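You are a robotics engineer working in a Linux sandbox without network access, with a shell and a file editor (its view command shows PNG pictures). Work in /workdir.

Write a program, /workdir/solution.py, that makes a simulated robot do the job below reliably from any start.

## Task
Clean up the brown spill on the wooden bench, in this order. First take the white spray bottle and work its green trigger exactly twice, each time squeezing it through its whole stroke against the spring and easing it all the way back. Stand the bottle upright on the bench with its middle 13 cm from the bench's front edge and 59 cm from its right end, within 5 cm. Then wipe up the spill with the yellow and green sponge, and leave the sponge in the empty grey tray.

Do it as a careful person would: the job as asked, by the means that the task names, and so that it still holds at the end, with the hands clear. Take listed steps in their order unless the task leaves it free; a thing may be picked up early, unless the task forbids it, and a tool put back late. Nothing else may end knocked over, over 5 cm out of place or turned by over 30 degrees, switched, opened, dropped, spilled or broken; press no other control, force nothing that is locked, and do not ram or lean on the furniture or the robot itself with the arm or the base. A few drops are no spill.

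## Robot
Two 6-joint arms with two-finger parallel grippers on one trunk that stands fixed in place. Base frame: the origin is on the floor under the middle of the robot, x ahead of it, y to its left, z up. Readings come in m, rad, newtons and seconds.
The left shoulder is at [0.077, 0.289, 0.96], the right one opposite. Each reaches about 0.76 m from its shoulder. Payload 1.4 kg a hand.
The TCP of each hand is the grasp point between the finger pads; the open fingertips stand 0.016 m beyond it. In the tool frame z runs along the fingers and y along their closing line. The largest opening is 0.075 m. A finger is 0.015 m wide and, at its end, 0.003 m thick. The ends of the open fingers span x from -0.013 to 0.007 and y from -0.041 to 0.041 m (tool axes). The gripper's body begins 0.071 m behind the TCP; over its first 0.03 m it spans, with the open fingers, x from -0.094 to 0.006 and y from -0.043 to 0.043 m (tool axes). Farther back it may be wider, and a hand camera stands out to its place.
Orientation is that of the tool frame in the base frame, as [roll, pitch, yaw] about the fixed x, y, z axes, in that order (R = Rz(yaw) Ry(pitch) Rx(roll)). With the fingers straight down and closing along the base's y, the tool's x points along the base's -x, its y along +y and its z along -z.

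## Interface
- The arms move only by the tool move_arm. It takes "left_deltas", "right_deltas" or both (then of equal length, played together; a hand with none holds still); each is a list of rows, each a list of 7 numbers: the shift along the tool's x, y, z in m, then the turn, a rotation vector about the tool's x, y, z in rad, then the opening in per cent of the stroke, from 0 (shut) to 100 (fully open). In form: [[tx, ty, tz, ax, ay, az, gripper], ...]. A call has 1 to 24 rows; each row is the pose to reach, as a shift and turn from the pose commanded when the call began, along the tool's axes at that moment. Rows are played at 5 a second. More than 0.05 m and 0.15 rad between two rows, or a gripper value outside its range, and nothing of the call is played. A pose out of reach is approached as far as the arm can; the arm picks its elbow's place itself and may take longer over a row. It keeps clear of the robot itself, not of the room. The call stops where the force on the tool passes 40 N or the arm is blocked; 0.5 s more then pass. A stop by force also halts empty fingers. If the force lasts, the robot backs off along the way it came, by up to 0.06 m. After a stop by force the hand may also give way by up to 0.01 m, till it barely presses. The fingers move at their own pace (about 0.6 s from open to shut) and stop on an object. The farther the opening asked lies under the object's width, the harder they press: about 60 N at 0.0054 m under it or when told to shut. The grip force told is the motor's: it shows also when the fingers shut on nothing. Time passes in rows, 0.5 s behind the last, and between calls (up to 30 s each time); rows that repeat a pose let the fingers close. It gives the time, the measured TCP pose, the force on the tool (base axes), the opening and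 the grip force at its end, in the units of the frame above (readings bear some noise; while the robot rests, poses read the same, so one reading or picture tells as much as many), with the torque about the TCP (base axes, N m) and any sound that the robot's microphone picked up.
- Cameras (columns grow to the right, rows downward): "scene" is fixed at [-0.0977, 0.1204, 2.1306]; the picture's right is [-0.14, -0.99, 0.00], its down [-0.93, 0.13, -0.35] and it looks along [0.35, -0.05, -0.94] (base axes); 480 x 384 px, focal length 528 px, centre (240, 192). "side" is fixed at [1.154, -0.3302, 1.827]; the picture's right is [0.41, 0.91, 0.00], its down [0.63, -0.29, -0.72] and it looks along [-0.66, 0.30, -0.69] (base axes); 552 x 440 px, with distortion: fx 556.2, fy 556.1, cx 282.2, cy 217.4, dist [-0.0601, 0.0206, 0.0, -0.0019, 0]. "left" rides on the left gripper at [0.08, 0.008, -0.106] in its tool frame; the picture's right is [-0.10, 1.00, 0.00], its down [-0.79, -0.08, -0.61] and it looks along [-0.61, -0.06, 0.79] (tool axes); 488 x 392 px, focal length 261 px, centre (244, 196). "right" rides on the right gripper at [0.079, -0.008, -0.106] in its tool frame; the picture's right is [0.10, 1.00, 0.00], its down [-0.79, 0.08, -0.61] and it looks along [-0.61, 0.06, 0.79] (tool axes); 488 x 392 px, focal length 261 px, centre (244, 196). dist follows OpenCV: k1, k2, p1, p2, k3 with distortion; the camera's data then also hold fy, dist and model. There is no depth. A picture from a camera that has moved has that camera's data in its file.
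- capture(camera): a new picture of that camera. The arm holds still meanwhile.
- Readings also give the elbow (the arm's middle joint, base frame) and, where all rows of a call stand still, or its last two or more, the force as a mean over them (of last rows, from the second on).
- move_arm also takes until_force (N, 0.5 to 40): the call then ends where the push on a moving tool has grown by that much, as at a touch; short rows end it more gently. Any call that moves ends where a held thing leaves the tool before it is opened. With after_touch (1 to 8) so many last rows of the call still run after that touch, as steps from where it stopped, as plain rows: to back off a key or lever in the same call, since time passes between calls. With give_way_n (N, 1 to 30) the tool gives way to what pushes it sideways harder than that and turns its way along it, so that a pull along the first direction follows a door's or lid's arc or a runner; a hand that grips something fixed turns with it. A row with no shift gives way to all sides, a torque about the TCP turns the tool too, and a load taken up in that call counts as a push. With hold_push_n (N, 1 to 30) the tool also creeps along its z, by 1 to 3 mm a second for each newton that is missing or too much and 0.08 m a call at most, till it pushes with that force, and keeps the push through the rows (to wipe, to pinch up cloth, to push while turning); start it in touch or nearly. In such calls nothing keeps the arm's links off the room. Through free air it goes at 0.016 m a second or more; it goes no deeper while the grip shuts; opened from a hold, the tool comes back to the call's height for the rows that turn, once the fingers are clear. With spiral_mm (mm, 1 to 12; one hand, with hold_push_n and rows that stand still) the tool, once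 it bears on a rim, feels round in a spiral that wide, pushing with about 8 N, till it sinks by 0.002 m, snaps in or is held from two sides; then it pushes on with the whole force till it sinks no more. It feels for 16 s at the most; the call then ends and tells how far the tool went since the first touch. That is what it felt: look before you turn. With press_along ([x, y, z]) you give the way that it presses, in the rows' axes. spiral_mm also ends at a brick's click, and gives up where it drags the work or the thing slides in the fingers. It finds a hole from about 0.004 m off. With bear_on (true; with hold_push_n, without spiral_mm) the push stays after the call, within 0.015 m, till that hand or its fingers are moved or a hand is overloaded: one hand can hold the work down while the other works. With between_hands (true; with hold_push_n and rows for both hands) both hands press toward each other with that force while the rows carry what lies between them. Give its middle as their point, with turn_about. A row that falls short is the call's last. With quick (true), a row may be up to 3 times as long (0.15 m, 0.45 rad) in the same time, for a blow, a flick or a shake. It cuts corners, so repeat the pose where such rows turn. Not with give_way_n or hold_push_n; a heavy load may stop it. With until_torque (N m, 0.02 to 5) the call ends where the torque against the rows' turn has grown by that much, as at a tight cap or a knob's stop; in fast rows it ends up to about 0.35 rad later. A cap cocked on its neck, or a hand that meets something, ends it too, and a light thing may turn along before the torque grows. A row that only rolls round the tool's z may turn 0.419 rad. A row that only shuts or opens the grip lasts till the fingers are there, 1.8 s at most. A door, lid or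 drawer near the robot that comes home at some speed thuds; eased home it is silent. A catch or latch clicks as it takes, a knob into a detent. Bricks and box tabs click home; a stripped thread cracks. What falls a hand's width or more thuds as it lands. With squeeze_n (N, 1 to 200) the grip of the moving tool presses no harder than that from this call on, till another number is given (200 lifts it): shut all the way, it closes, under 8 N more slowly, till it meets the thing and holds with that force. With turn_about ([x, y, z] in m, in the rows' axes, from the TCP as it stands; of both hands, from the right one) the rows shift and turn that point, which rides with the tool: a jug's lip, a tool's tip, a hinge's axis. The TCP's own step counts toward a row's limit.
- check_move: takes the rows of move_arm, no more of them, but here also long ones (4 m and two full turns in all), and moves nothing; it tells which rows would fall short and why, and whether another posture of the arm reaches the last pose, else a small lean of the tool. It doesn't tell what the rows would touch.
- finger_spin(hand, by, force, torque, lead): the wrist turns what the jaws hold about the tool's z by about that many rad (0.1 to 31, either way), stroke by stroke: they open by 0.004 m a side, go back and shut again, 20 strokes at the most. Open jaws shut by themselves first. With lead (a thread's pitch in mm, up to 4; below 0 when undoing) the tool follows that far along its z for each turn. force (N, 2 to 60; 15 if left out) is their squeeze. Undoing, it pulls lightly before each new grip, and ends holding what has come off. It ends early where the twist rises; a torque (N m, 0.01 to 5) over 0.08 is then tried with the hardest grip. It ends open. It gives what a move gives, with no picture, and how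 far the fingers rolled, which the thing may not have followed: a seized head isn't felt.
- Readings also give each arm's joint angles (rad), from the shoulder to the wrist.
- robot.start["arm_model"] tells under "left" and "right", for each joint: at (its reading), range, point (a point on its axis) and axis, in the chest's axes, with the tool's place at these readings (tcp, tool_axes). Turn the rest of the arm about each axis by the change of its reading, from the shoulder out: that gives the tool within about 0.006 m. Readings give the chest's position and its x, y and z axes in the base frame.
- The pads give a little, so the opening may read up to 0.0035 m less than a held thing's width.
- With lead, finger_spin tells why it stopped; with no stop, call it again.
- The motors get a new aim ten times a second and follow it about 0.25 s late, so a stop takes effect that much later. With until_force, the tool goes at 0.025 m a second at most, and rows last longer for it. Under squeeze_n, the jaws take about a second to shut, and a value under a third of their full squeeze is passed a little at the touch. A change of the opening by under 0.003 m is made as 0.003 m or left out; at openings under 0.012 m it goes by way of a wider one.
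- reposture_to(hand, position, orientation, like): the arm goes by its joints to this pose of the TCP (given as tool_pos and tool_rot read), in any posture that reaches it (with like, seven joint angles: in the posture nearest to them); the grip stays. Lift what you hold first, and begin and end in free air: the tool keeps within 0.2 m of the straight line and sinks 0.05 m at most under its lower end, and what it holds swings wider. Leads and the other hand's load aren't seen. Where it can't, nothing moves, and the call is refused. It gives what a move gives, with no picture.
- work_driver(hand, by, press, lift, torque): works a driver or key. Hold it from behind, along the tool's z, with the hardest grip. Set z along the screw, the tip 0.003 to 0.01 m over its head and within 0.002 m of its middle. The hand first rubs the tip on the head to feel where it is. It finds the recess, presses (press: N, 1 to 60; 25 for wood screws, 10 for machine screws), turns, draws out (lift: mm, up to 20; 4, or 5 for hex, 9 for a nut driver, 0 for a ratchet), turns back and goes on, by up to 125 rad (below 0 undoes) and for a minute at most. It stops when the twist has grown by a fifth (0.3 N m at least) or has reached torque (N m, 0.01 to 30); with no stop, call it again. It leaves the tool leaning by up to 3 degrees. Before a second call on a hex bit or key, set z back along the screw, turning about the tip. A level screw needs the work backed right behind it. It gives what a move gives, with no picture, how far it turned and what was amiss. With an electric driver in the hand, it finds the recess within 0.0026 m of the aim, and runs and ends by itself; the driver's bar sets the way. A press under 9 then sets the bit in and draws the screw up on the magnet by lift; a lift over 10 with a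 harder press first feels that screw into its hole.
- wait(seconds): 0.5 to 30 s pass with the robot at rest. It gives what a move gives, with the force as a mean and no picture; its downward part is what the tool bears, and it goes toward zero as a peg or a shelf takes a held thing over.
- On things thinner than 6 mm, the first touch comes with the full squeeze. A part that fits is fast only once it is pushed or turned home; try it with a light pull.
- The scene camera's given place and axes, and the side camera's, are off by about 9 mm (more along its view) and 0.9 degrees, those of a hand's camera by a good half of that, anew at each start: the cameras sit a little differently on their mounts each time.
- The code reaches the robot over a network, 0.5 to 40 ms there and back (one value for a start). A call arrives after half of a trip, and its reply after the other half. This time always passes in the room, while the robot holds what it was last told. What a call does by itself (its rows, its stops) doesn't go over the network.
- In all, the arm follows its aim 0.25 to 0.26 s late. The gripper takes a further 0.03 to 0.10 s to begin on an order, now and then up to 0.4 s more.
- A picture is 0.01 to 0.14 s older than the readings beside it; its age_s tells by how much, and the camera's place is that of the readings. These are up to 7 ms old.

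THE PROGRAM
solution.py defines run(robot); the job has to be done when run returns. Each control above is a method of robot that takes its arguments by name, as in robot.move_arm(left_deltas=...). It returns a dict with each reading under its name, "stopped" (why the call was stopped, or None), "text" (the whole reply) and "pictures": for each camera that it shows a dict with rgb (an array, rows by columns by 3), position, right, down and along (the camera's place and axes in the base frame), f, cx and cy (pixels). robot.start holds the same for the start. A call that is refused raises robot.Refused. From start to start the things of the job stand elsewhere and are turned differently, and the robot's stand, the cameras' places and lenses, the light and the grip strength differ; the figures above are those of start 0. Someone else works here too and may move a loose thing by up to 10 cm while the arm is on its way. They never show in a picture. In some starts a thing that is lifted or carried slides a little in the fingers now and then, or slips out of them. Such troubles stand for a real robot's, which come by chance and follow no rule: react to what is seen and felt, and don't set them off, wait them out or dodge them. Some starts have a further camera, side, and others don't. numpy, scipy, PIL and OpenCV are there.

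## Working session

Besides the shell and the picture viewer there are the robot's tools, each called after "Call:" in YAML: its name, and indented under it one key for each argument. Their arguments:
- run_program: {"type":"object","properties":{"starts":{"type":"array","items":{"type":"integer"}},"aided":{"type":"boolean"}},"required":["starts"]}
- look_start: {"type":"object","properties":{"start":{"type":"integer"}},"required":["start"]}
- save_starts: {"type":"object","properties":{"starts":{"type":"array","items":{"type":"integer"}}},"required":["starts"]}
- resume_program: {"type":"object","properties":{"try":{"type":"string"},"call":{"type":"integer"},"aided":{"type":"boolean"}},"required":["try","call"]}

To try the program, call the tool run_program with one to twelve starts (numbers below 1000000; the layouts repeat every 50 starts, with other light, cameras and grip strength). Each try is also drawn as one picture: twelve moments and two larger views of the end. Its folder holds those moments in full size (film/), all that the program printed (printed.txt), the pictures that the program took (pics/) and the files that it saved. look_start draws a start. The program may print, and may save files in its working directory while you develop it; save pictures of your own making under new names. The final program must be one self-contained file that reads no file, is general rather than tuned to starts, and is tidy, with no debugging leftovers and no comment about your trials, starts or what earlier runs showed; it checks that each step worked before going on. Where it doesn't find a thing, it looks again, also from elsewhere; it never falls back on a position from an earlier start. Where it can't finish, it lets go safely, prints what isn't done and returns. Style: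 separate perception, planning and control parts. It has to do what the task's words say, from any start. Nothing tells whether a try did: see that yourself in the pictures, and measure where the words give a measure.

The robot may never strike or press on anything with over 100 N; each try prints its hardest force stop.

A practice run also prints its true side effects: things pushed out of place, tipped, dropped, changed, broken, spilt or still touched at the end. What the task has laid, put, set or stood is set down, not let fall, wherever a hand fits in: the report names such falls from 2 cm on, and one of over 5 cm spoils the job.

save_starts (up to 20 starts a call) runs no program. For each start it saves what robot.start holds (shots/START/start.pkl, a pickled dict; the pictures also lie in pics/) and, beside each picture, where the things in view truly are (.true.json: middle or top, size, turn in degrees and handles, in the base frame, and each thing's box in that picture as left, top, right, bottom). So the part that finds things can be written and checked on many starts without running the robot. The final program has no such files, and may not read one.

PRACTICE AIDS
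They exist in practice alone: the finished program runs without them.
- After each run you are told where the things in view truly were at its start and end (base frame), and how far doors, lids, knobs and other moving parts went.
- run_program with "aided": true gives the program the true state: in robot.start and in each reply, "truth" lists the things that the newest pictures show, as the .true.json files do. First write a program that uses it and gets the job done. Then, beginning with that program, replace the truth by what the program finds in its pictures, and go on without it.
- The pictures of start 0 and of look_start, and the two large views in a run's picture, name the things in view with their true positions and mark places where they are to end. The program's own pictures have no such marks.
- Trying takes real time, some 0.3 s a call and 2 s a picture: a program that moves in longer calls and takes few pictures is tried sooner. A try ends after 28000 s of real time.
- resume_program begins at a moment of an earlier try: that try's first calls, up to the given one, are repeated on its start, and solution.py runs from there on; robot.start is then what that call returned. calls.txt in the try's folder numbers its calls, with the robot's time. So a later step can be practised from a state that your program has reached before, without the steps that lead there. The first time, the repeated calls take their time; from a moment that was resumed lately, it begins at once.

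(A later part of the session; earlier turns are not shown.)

Call:
run_program:
  starts: [0,1,5,13,25,42]
  aided: true

```text
start 0: the program ran to its end; ended at 46 s after 27 calls; force stops 0; side effects: sponge was laid on the spill, not wiped over it; picture: runs/007_start0/film.png
truly, at the start (base frame, m): spray bottle trigger middle [0.394, -0.169, 0.945], turned to -0.0 degrees (shut 0.0, open 20.0); spray bottle middle [0.403, -0.133, 0.855], turned 75.0 degrees; bench front strip top [0.45, 0.05, 0.72], turned -90.0 degrees; sponge middle [0.386, 0.132, 0.736]; fittings tray middle [0.397, 0.394, 0.742], turned -121.0 degrees
truly, at the end (base frame, m): spray bottle trigger middle [0.394, -0.169, 0.945], turned to -0.0 degrees (shut 0.0, open 20.0); spray bottle middle [0.403, -0.133, 0.855], turned 75.0 degrees; bench front strip top [0.45, 0.05, 0.72], turned -90.0 degrees; sponge middle [0.386, 0.132, 0.736]; fittings tray middle [0.397, 0.394, 0.742], turned -121.0 degrees; screwdriver forward button middle [0.654, 0.43, 0.763], slid to -0.0 (shut 0.0, open 0.003); screwdriver reverse button middle [0.657, 0.408, 0.763], slid to -0.0 (shut 0.0, open 0.003); cordless screwdriver middle [0.661, 0.386, 0.741], turned 8.0 degrees; screwdriver bit holder middle [0.647, 0.48, 0.741], turned to 0.0 degrees (shut 0.0, open 360.0); screwdriver battery middle [0.671, 0.31, 0.741], turned 8.0 degrees
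truly, parts that move: spray bottle trigger turns from 0 (shut) to 20 (open) degrees: -0 at the start, -0 to -0 on the way, -0 at the end; left door release clip turns from 0 (shut) to 16 (open) degrees: -0 at the start, -0 to -0 on the way, -0 at the end; screwdriver reverse button slides from 0 (shut) to 3 (open) mm: -0 at the start, -0 to -0 on the way, -0 at the end; screwdriver forward button slides from 0 (shut) to 3 (open) mm: -0 at the start, -0 to -0 on the way, -0 at the end; screwdriver bit holder turns from 0 (shut) to 360 (open) degrees: 0 at the start, 0 to 0 on the way, 0 at the end
left True [ 0.0051  0.0043 -0.0087] [0.971  0.993  1.0384]
right True [-0.0026  0.0052  0.0003] [1.0249 0.9804 0.9957]
right True [-0.0026  0.0052  0.0007] [1.0287 0.9832 0.9893]
right True [-0.0026  0.0053  0.0006] [1.0295 0.9797 0.9921]
right True [-0.0026  0.0052  0.0006] [0.9698 0.9713 1.0646]
right True [-0.0026  0.0052  0.0006] [0.9757 0.9723 1.0563]
right True [-0.0026  0.0052  0.0006] [1.0295 0.9799 0.9919]
left True [ 0.0052  0.0044 -0.0089] [0.9603 0.9914 1.0526]
left True [ 0.0052  0.0042 -0.0086] [0.9606 0.9902 1.0536]
left True [ 0.0052  0.0042 -0.0086] [0.9498 0.9894 1.0679]
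left True [ 0.0052  0.0042 -0.0086] [0.9464 0.9883 1.0734]
left True [ 0.0052  0.0042 -0.0086] [0.9579 0.9907 1.0564]

start 1: the program ran to its end; ended at 47 s after 27 calls; force stops 0; side effects: sponge was laid on the spill, not wiped over it; picture: runs/007_start1/film.png
truly, at the start (base frame, m): spray bottle trigger middle [0.59, -0.19, 0.945], turned to -0.0 degrees (shut 0.0, open 20.0); spray bottle middle [0.563, -0.214, 0.855], turned -139.0 degrees; bench front strip top [0.5, 0.0, 0.72], turned -90.0 degrees; sponge middle [0.521, 0.062, 0.736]; fittings tray middle [0.528, 0.36, 0.742], turned 64.0 degrees
truly, at the end (base frame, m): spray bottle trigger middle [0.59, -0.19, 0.945], turned to -0.0 degrees (shut 0.0, open 20.0); spray bottle middle [0.563, -0.214, 0.855], turned -139.0 degrees; bench front strip top [0.5, 0.0, 0.72], turned -90.0 degrees; sponge middle [0.521, 0.062, 0.736]; fittings tray middle [0.528, 0.36, 0.742], turned 64.0 degrees; screwdriver forward button middle [0.704, 0.38, 0.763], slid to -0.0 (shut 0.0, open 0.003); screwdriver reverse button middle [0.707, 0.358, 0.763], slid to -0.0 (shut 0.0, open 0.003); cordless screwdriver middle [0.711, 0.336, 0.741], turned 8.0 degrees; screwdriver bit holder middle [0.697, 0.43, 0.741], turned to 0.0 degrees (shut 0.0, open 360.0); screwdriver battery middle [0.721, 0.26, 0.741], turned 8.0 degrees
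truly, parts that move: spray bottle trigger turns from 0 (shut) to 20 (open) degrees: -0 at the start, -0 to -0 on the way, -0 at the end; left door release clip turns from 0 (shut) to 16 (open) degrees: -0 at the start, -0 to -0 on the way, -0 at the end; screwdriver reverse button slides from 0 (shut) to 3 (open) mm: -0 at the start, -0 to -0 on the way, -0 at the end; screwdriver forward button slides from 0 (shut) to 3 (open) mm: -0 at the start, -0 to -0 on the way, -0 at the end; screwdriver bit holder turns from 0 (shut) to 360 (open) degrees: 0 at the start, 0 to 0 on the way, 0 at the end
left False [0. 0. 0.] [0.9118 0.9969 1.111 ]
right True [-0.0059  0.0013  0.0047] [0.8777 0.9937 1.1706]
right True [-0.0059  0.0013  0.0047] [0.8755 0.9998 1.1661]
right True [-0.0059  0.0013  0.0046] [0.8858 0.9946 1.1552]
right True [-0.0059  0.0013  0.0046] [0.8331 0.9934 1.2609]
right True [-0.0059  0.0013  0.0046] [0.8281 0.9932 1.2729]
right True [-0.0059  0.0013  0.0046] [0.884  0.9947 1.1581]
left True [ 0.0052  0.006  -0.0006] [0.8988 0.9947 1.1337]
left True [ 0.0051  0.0059 -0.0005] [0.9049 0.9936 1.1255]
left True [ 0.0052  0.0059 -0.0005] [0.8747 0.9913 1.1793]
left True [ 0.0052  0.006  -0.0005] [0.8654 0.9845 1.2068]
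left True [ 0.0052  0.006  -0.0005] [0.8801 0.9948 1.1648]

start 5: the program ran to its end; ended at 46 s after 27 calls; force stops 0; side effects: sponge was laid on the spill, not wiped over it; picture: runs/007_start5/film.png
truly, at the start (base frame, m): spray bottle trigger middle [0.58, -0.123, 0.945], turned to -0.0 degrees (shut 0.0, open 20.0); spray bottle middle [0.616, -0.12, 0.855], turned 5.0 degrees; bench front strip top [0.55, 0.1, 0.72], turned -90.0 degrees; sponge middle [0.517, 0.186, 0.736]; fittings tray middle [0.498, 0.448, 0.742], turned 153.0 degrees
truly, at the end (base frame, m): spray bottle trigger middle [0.58, -0.123, 0.945], turned to -0.0 degrees (shut 0.0, open 20.0); spray bottle middle [0.616, -0.12, 0.855], turned 5.0 degrees; bench front strip top [0.55, 0.1, 0.72], turned -90.0 degrees; sponge middle [0.517, 0.186, 0.736]; fittings tray middle [0.498, 0.448, 0.742], turned 153.0 degrees; screwdriver forward button middle [0.754, 0.48, 0.763], slid to -0.0 (shut 0.0, open 0.003); screwdriver reverse button middle [0.757, 0.458, 0.763], slid to -0.0 (shut 0.0, open 0.003); screwdriver bit holder middle [0.747, 0.53, 0.741], turned to 0.0 degrees (shut 0.0, open 360.0); cordless screwdriver middle [0.761, 0.436, 0.741], turned 8.0 degrees; screwdriver battery middle [0.771, 0.36, 0.741], turned 8.0 degrees
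truly, parts that move: spray bottle trigger turns from 0 (shut) to 20 (open) degrees: -0 at the start, -0 to -0 on the way, -0 at the end; left door release clip turns from 0 (shut) to 16 (open) degrees: -0 at the start, -0 to -0 on the way, -0 at the end; screwdriver reverse button slides from 0 (shut) to 3 (open) mm: -0 at the start, -0 to -0 on the way, -0 at the end; screwdriver forward button slides from 0 (shut) to 3 (open) mm: -0 at the start, -0 to -0 on the way, -0 at the end; screwdriver bit holder turns from 0 (shut) to 360 (open) degrees: 0 at the start, 0 to 0 on the way, 0 at the end
left True [ 0.0085 -0.0057 -0.0033] [0.9821 0.9903 1.0288]
right False [0. 0. 0.] [0.9222 0.9906 1.1036]
right True [-0.003  -0.0044  0.0042] [0.927  0.9978 1.0881]
right True [-0.003  -0.0044  0.0042] [0.9435 0.9922 1.0727]
right True [-0.003  -0.0044  0.0042] [0.881  0.9868 1.1743]
right True [-0.003  -0.0044  0.0042] [0.876  0.9866 1.1837]
right True [-0.003  -0.0043  0.0042] [0.9434 0.9915 1.0735]
left True [ 0.0085 -0.0057 -0.0033] [0.9747 0.9876 1.04  ]
left True [ 0.0085 -0.0057 -0.0033] [0.9814 0.9877 1.0324]
left True [ 0.0085 -0.0057 -0.0033] [0.9646 0.9843 1.0556]
left True [ 0.0085 -0.0057 -0.0033] [0.9457 0.9809 1.0833]
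left True [ 0.0085 -0.0057 -0.0033] [0.9614 0.9865 1.057 ]

start 13: the program ran to its end; ended at 44 s after 27 calls; force stops 0; side effects: sponge was laid on the spill, not wiped over it; picture: runs/007_start13/film.png
truly, at the start (base frame, m): spray bottle trigger middle [0.531, -0.044, 0.945], turned to -0.0 degrees (shut 0.0, open 20.0); spray bottle middle [0.506, -0.07, 0.855], turned -134.0 degrees; bench front strip top [0.5, 0.1, 0.72], turned -90.0 degrees; sponge middle [0.553, 0.183, 0.736]; fittings tray middle [0.494, 0.307, 0.742], turned -100.0 degrees
truly, at the end (base frame, m): spray bottle trigger middle [0.531, -0.044, 0.945], turned to -0.0 degrees (shut 0.0, open 20.0); spray bottle middle [0.506, -0.07, 0.855], turned -134.0 degrees; bench front strip top [0.5, 0.1, 0.72], turned -90.0 degrees; sponge middle [0.553, 0.183, 0.736]; fittings tray middle [0.494, 0.307, 0.742], turned -100.0 degrees; screwdriver battery middle [0.721, 0.36, 0.741], turned 8.0 degrees; screwdriver reverse button middle [0.707, 0.459, 0.763], slid to -0.0 (shut 0.0, open 0.003); cordless screwdriver middle [0.71, 0.436, 0.741], turned 8.0 degrees; screwdriver forward button middle [0.704, 0.48, 0.763], slid to -0.0 (shut 0.0, open 0.003); screwdriver bit holder middle [0.697, 0.53, 0.741], turned to 0.0 degrees (shut 0.0, open 360.0); padded batten middle [0.8, 0.095, 0.743], turned -91.0 degrees
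truly, parts that move: spray bottle trigger turns from 0 (shut) to 20 (open) degrees: -0 at the start, -0 to -0 on the way, -0 at the end; left door release clip turns from 0 (shut) to 16 (open) degrees: -0 at the start, -0 to -0 on the way, -0 at the end; screwdriver reverse button slides from 0 (shut) to 3 (open) mm: -0 at the start, -0 to -0 on the way, -0 at the end; screwdriver forward button slides from 0 (shut) to 3 (open) mm: -0 at the start, -0 to -0 on the way, -0 at the end; screwdriver bit holder turns from 0 (shut) to 360 (open) degrees: 0 at the start, 0 to 0 on the way, 0 at the end
left True [-0.0035  0.0041  0.0055] [0.9412 0.9921 1.0757]
right True [-0.0005 -0.0003  0.0003] [0.9756 0.9816 1.0456]
right True [-0.0005 -0.0003  0.0005] [0.9787 0.9855 1.0379]
right True [-0.0005 -0.0003  0.0005] [0.984  0.9821 1.0358]
right True [-0.0005 -0.0003  0.0005] [0.9211 0.9742 1.1263]
right True [-0.0005 -0.0003  0.0005] [0.9253 0.9753 1.1187]
right True [-0.0005 -0.0003  0.0005] [0.9837 0.9825 1.0357]
left True [-0.0037  0.0039  0.0059] [0.9397 0.9861 1.0848]
left True [-0.0037  0.0039  0.0059] [0.9483 0.986  1.0737]
left True [-0.0037  0.0039  0.0059] [0.9236 0.982  1.1124]
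left True [-0.0037  0.0039  0.0059] [0.9034 0.9656 1.1662]
left True [-0.0037  0.0039  0.0059] [0.905  0.9884 1.1321]

start 25: the program ran to its end; ended at 46 s after 27 calls; force stops 0; side effects: sponge was laid on the spill, not wiped over it; picture: runs/007_start25/film.png
truly, at the start (base frame, m): spray bottle trigger middle [0.571, -0.155, 0.945], turned to -0.0 degrees (shut 0.0, open 20.0); spray bottle middle [0.58, -0.191, 0.855], turned -75.0 degrees; bench front strip top [0.55, 0.0, 0.72], turned -90.0 degrees; sponge middle [0.551, 0.094, 0.736]; fittings tray middle [0.574, 0.363, 0.742], turned -88.0 degrees
truly, at the end (base frame, m): spray bottle trigger middle [0.571, -0.155, 0.945], turned to -0.0 degrees (shut 0.0, open 20.0); spray bottle middle [0.58, -0.191, 0.855], turned -75.0 degrees; bench front strip top [0.55, 0.0, 0.72], turned -90.0 degrees; sponge middle [0.551, 0.094, 0.736]; fittings tray middle [0.574, 0.363, 0.742], turned -88.0 degrees; screwdriver forward button middle [0.754, 0.38, 0.763], slid to -0.0 (shut 0.0, open 0.003); screwdriver reverse button middle [0.757, 0.358, 0.763], slid to -0.0 (shut 0.0, open 0.003); screwdriver bit holder middle [0.747, 0.43, 0.741], turned to 0.0 degrees (shut 0.0, open 360.0); cordless screwdriver middle [0.761, 0.336, 0.741], turned 8.0 degrees; screwdriver battery middle [0.771, 0.26, 0.741], turned 8.0 degrees
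truly, parts that move: spray bottle trigger turns from 0 (shut) to 20 (open) degrees: -0 at the start, -0 to -0 on the way, -0 at the end; left door release clip turns from 0 (shut) to 16 (open) degrees: -0 at the start, -0 to -0 on the way, -0 at the end; screwdriver reverse button slides from 0 (shut) to 3 (open) mm: -0 at the start, -0 to -0 on the way, -0 at the end; screwdriver forward button slides from 0 (shut) to 3 (open) mm: -0 at the start, -0 to -0 on the way, -0 at the end; screwdriver bit holder turns from 0 (shut) to 360 (open) degrees: 0 at the start, 0 to 0 on the way, 0 at the end
left False [0. 0. 0.] [0.901  1.0061 1.1158]
right True [ 0.0007  0.004  -0.0077] [0.9386 0.9908 1.0808]
right True [ 0.0008  0.004  -0.0076] [0.9447 0.9904 1.0733]
right True [ 0.0007  0.004  -0.0075] [0.937  0.9903 1.0836]
right True [ 0.0007  0.004  -0.0075] [0.8898 0.9858 1.1604]
right True [ 0.0007  0.004  -0.0075] [0.8976 0.9866 1.1463]
right True [ 0.0007  0.004  -0.0075] [0.9363 0.9904 1.0843]
left False [0. 0. 0.] [0.8892 1.0057 1.135 ]
left True [-0.0055 -0.0033  0.0001] [0.8903 1.0059 1.1331]
left True [-0.0055 -0.0033  0.0001] [0.8575 1.0047 1.1926]
left True [-0.0054 -0.0033  0.    ] [0.8489 1.004  1.2108]
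left True [-0.0054 -0.0033  0.    ] [0.8736 1.0054 1.1618]

start 42: the program ran to its end; ended at 48 s after 28 calls; force stops 0; side effects: sponge was laid on the spill, not wiped over it; picture: runs/007_start42/film.png
truly, at the start (base frame, m): spray bottle trigger middle [0.503, -0.18, 0.945], turned to -0.0 degrees (shut 0.0, open 20.0); spray bottle middle [0.536, -0.164, 0.855], turned 25.0 degrees; bench front strip top [0.5, 0.05, 0.72], turned -90.0 degrees; sponge middle [0.587, 0.143, 0.736]; fittings tray middle [0.505, 0.429, 0.742], turned -180.0 degrees
truly, at the end (base frame, m): spray bottle trigger middle [0.503, -0.18, 0.945], turned to -0.0 degrees (shut 0.0, open 20.0); spray bottle middle [0.536, -0.164, 0.855], turned 25.0 degrees; bench front strip top [0.5, 0.05, 0.72], turned -90.0 degrees; sponge middle [0.587, 0.143, 0.736]; fittings tray middle [0.505, 0.429, 0.742], turned -180.0 degrees; screwdriver forward button middle [0.704, 0.43, 0.763], slid to -0.0 (shut 0.0, open 0.003); screwdriver reverse button middle [0.707, 0.408, 0.763], slid to -0.0 (shut 0.0, open 0.003); screwdriver bit holder middle [0.697, 0.48, 0.741], turned to 0.0 degrees (shut 0.0, open 360.0); cordless screwdriver middle [0.711, 0.386, 0.741], turned 8.0 degrees; screwdriver battery middle [0.721, 0.31, 0.741], turned 8.0 degrees
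truly, parts that move: spray bottle trigger turns from 0 (shut) to 20 (open) degrees: -0 at the start, -0 to -0 on the way, -0 at the end; left door release clip turns from 0 (shut) to 16 (open) degrees: -0 at the start, -0 to -0 on the way, -0 at the end; screwdriver reverse button slides from 0 (shut) to 3 (open) mm: -0 at the start, -0 to -0 on the way, -0 at the end; screwdriver forward button slides from 0 (shut) to 3 (open) mm: -0 at the start, -0 to -0 on the way, -0 at the end; screwdriver bit holder turns from 0 (shut) to 360 (open) degrees: 0 at the start, 0 to 0 on the way, 0 at the end
left True [0.0038 0.0002 0.002 ] [0.9991 0.9979 1.0029]
right True [0.0009 0.001  0.0018] [0.9609 0.9901 1.0535]
right True [0.0009 0.001  0.0017] [0.9647 0.9959 1.0424]
right True [0.0009 0.001  0.0017] [0.9779 0.991  1.0326]
right True [0.0009 0.001  0.0017] [0.9101 0.9833 1.1309]
right True [0.0009 0.001  0.0017] [0.9138 0.9846 1.1236]
right True [0.0009 0.001  0.0017] [0.9784 0.9908 1.0325]
left True [0.0038 0.0002 0.0019] [0.9945 0.9932 1.0126]
left True [0.0038 0.0002 0.002 ] [0.9999 0.9934 1.0068]
left True [0.0038 0.0003 0.0021] [0.9548 0.9856 1.0661]
left True [0.0038 0.0003 0.002 ] [0.9608 0.9864 1.0577]
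left True [0.0038 0.0003 0.002 ] [0.9635 0.9907 1.0497]
```

```bash
cd /workdir && ls && cat src/a_head.py && cat src/c_plan.py && cat src/d_ctl.py && cat devwrap.py
```

```text
an3.py
calib.py
col.py
crop.py
dev.py
devwrap.py
e1.py
e2.py
e3.py
e4.py
kin.py
mont.py
mp.py
ov.py
pics
reach.py
reach2.py
runs
shots
solution.py
src
start0
summ.py
tips.py
tips2.py
v
zoom.py
"""Clean up a spill on a bench: spray twice, stand the bottle aside, wipe, put the sponge in the tray.

The right hand holds the bottle by its head while the left hand pinches the trigger against the
collar. The left hand then wipes. Things are located by fitting their shapes to the pictures of
the hand cameras, always once more from close by before they are touched.

Parts: geometry, perception, planning, control, the job.
"""

import itertools
from dataclasses import dataclass
from functools import cached_property

import cv2
import numpy as np
from scipy.spatial.transform import Rotation

BENCH_Z = 0.72
GOAL_FROM_FRONT = 0.13
GOAL_FROM_RIGHT = 0.59
STROKES = 2
MAX_OPENING = 0.075
UP = np.array([0.0, 0.0, 1.0])
rad = np.radians


class Trouble(Exception):
    """A step cannot be finished."""


# ======================================================================================
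# Geometry
# ======================================================================================


def norm(vector):
    return float(np.linalg.norm(vector))


def wrap(angle, period=2 * np.pi):
    return (angle + period / 2) % period - period / 2


def along(heading):
    """The level unit vector with this heading."""
    return np.array([np.cos(heading), np.sin(heading), 0.0])


def heading_of(vector):
    return float(np.arctan2(vector[1], vector[0]))


def on_bench(point, height=0.0):
    return np.array([point[0], point[1], BENCH_Z + height])


def turn(rotation_vector):
    return cv2.Rodrigues(np.asarray(rotation_vector, float))[0]


def turn_vector(matrix):
    return Rotation.from_matrix(matrix).as_rotvec()


@dataclass(frozen=True, eq=False)
class Pose:
    """A place and an orientation; the columns of R are the frame's axes."""

    p: np.ndarray
    R: np.ndarray

    @staticmethod
    def upright(point, heading):
        """A thing that stands at this point with its x axis along the heading."""
        return Pose(np.asarray(point, float), turn(heading * UP))

    @staticmethod
    def tool(point, heading, dip):
        """A hand whose fingers point along the heading, dip below level and close level."""
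        z = along(heading) * np.cos(dip) - UP * np.sin(dip)
        y = along(heading + np.pi / 2)
        return Pose(np.asarray(point, float), np.column_stack([np.cross(y, z), y, z]))

    def __matmul__(self, other):
        return Pose(self.p + self.R @ other.p, self.R @ other.R)

    def inverse(self):
        return Pose(-self.R.T @ self.p, self.R.T)

    def apply(self, points):
        return np.asarray(points) @ self.R.T + self.p

    def shifted(self, shift):
        return Pose(self.p + shift, self.R)

    def backed(self, distance):
        """Drawn back along its own z axis."""
        return self.shifted(-distance * self.R[:, 2])

    def towards(self, other, share):
        swing = turn(share * turn_vector(other.R @ self.R.T))
        return Pose(self.p + share * (other.p - self.p), swing @ self.R)

    def gap(self, other):
        """Distance and angle to another pose."""
        return norm(other.p - self.p), norm(turn_vector(other.R @ self.R.T))

    @property
    def heading(self):
        return heading_of(self.R[:, 0])

    @property
    def lean(self):
        return float(np.arccos(np.clip(self.R[2, 2], -1, 1)))


# ======================================================================================
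# Planning
# ======================================================================================

JOINT_STIFFNESS = np.array([80.0, 80.0, 80.0, 10.0, 10.0, 10.0])    # N m per rad


class Kinematics:
    """One arm's chain of six joints."""

    def __init__(self, model, chest):
        self.joints = [i for i, axis in enumerate(model["axis"]) if norm(axis) > 0.5]
        self.at = np.array(model["at"])[self.joints]
        self.limits = np.array(model["range"])[self.joints].T
        self.points = chest.apply(np.array(model["point"])[self.joints])
        axes = np.array(model["axis"])[self.joints] @ chest.R.T
        self.axes = axes / np.linalg.norm(axes, axis=1, keepdims=True)
        tool_axes = Rotation.from_matrix(np.array(model["tool_axes"]).T).as_matrix()
        self.tool = chest @ Pose(np.array(model["tcp"]), tool_axes)
        self.ready = np.array([0.0, 0.4, 1.5, 0.5, np.pi / 2, 0.0])

    def forward(self, angles):
        """The tool's pose and the Jacobian (shift rows, then turn rows)."""
        chain, points, axes = Pose(np.zeros(3), np.eye(3)), [], []
        for point, axis, change in zip(self.points, self.axes, angles - self.at):
            points.append(chain.apply(point))
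            axes.append(chain.R @ axis)
            swing = turn(axis * change)
            chain = chain @ Pose(point - swing @ point, swing)
        tool = chain @ self.tool
        return tool, np.hstack([np.cross(axes, tool.p - np.array(points)), axes]).T

    def solve(self, pose, start=None):
        """Joint angles that reach the pose, or None."""
        angles = self.ready if start is None else start
        weights = np.repeat([1.0, 0.2], 3)
        for _ in range(30):
            tool, jacobian = self.forward(angles)
            error = weights * np.append(pose.p - tool.p, turn_vector(pose.R @ tool.R.T))
            if norm(error) < 1e-4:
                return angles
            jacobian = weights[:, None] * jacobian
            step = jacobian.T @ np.linalg.solve(jacobian @ jacobian.T + 5e-5 * np.eye(6), error)
            angles = np.clip(angles + step * min(1, 0.6 / np.abs(step).max()), *self.limits)
        return None

    def braced(self, angles, load):
        """The angles to command so that the soft joints come to these under a downward load."""
        return angles + load * self.forward(angles)[1][2] / JOINT_STIFFNESS

    def room(self, pose, load=0.0):
        """How far the joints stay from their limits at this pose (rad); below 0: out of reach."""
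        angles = self.solve(pose)
        if angles is None:
            return -1.0
        both = np.array([angles, self.braced(angles, load)])
        stretched = np.array([0, 0, 0.25, 0, 0.2, 0])
        return float(np.minimum(both - self.limits[0] - stretched, self.limits[1] - both).min())


# ======================================================================================
# Control
# ======================================================================================


class Link:
    """The robot, with its newest readings."""

    def __init__(self, robot):
        self.robot = robot
        self.readings = robot.start

    def call(self, name, **arguments):
        try:
            reply = getattr(self.robot, name)(**arguments)
        except self.robot.Refused as refusal:
            raise Trouble(f"the robot refused {name}: {refusal}") from refusal
        if "left_tool_pos" in reply:
            self.readings = reply
        return reply


class Hand:
    """One arm with its gripper and camera. It keeps track of the pose it has commanded."""

    ROWS_PER_CALL = 24

    def __init__(self, link, name):
        start = link.readings
        self.link, self.name = link, name
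        chest = Pose(np.array(start["chest position"]), np.array(start["chest axes"]).T)
        self.arm = Kinematics(start["arm_model"][name], chest)
        self.camera = HandCamera(start["pictures"][name], self.pose)
        self.camera.calibrate(start["pictures"][name])
        self.command = self.aim = self.pose
        self.opening = MAX_OPENING
        self.load = 0.0

    def reading(self, what):
        return self.link.readings[f"{self.name}_{what}"]

    @property
    def pose(self):
        axes = Rotation.from_euler("xyz", self.reading("tool_rot")).as_matrix()
        return Pose(np.array(self.reading("tool_pos")), axes)

    @property
    def width(self):
        return self.reading("gripper_width")

    @property
    def angles(self):
        return np.array(self.reading("joint angles"))[self.arm.joints]

    def look(self, calibrate=False):
        picture = self.link.call("capture", camera=self.name)["pictures"][self.name]
        if calibrate:
            self.camera.calibrate(picture)
        return self.camera.view(picture, self.pose, self.width)

    def move(self, goal, speed=0.2, load=None, opening=None, **options):
        """Go to a pose, easing in and out; the load and the opening change on the way."""
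        distance, angle = self.aim.gap(goal)
        load = self.load if load is None else load
        opening = self.opening if opening is None else opening
        effort = distance + 0.3 * angle + 0.005 * abs(load - self.load)
        count = int(np.ceil(1.4 * 5 * effort / speed)) + 1
        shares = np.linspace(0, 1, count + 1)[1:]
        shares = 0.2 * shares + 0.4 * (1 - np.cos(np.pi * shares))
        path = self.path_to(goal, shares)
        loads = self.load + shares * (load - self.load)
        openings = self.opening + shares * (opening - self.opening)
        return self.follow(path, loads, openings, **options)

    def path_to(self, goal, shares):
        """Joint angles along the straight line, or evenly between both ends if that is barred."""
        first = self.arm.solve(self.aim, self.angles)
        path = [self.angles if first is None else first]
        for share in shares:
            path.append(self.arm.solve(self.aim.towards(goal, share), path[-1]))
            if path[-1] is None:
                last = self.arm.solve(goal)
                if last is None:
                    raise Trouble(f"the {self.name} hand cannot reach {np.round(goal.p, 2)}")
                return [path[0] + part * (last - path[0]) for part in shares]
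        return path[1:]

    def follow(self, path, loads, openings, **options):
        """Play a path of joint angles. Gives the reason if it was stopped, else None."""
        steps, previous = [], self.command
        for angles, load, opening in zip(path, loads, openings):
            command = self.arm.forward(self.arm.braced(angles, load))[0]
            distance, angle = previous.gap(command)
            count = int(max(distance / 0.045, angle / 0.135)) + 1
            steps += [(previous.towards(command, (i + 1) / count), opening) for i in range(count)]
            previous = command
        self.aim, self.load = self.arm.forward(path[-1])[0], loads[-1]
        for first in range(0, len(steps), self.ROWS_PER_CALL):
            stopped = self.play(steps[first:first + self.ROWS_PER_CALL], **options)
            if stopped:
                self.forget_command()
                return stopped
        return None

    def play(self, steps, **options):
        rows = []
        for command, opening in steps:
            local = self.command.inverse() @ command
            per_cent = np.clip(100 * opening / MAX_OPENING, 0, 100)
            rows.append([float(value) for value in (*local.p, *turn_vector(local.R), per_cent)])
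        reply = self.link.call("move_arm", **{f"{self.name}_deltas": rows}, **options)
        self.command, self.opening = steps[-1]
        return reply["stopped"]

    def forget_command(self):
        """Infer the commanded pose from the readings, as after a stop."""
        self.aim = self.pose
        self.command = self.arm.forward(self.arm.braced(self.angles, self.load))[0]

    def settle(self, goal, tolerance=0.0015, rounds=3):
        """Make up for the joints' friction, in free air."""
        for _ in range(rounds):
            pose = self.pose
            if norm(goal.p - pose.p) < tolerance:
                return
            self.move(Pose(self.aim.p + goal.p - pose.p, goal.R @ pose.R.T @ self.aim.R))

    def set_opening(self, opening, step=MAX_OPENING, **options):
        """Work the fingers alone, by at most this step a row."""
        count = int(np.ceil(abs(opening - self.opening) / step - 1e-6))
        openings = [*np.linspace(self.opening, opening, count + 1)[1:], opening, opening]
        return self.play([(self.command, value) for value in openings], **options)




import pickle as _pickle, traceback as _tb
class _Rec:
    def __init__(s,robot): s._r=robot; s.start=robot.start; s.Refused=robot.Refused; s.log=[('start',{},dict(robot.start))]
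    def __getattr__(s,n):
        def f(**k):
            rep=getattr(s._r,n)(**k); s.log.append((n,k,dict(rep)))
            if rep.get('stopped'): print('   #STOP',len(s.log)-1,rep['stopped'])
            for line in rep.get('text','').split('\n'):
                if not line.startswith(('t:','left_','right_','chest','taken','left joints','right joints')): print('   #',len(s.log)-1,line[:200])
            return rep
        return f
def _truth(name):
    for n,k,r in _REC.log[::-1]:
        for t in r.get('truth') or []:
            if t['name']==name: return t
_run=run
def run(robot):
    global _REC
    np.set_printoptions(suppress=True,precision=4,linewidth=200)
    _REC=_Rec(robot)
    try: _run(_REC)
    except Exception: _tb.print_exc(file=__import__('sys').stdout)
    finally: _pickle.dump(_REC.log,open('log.pkl','wb'))
```

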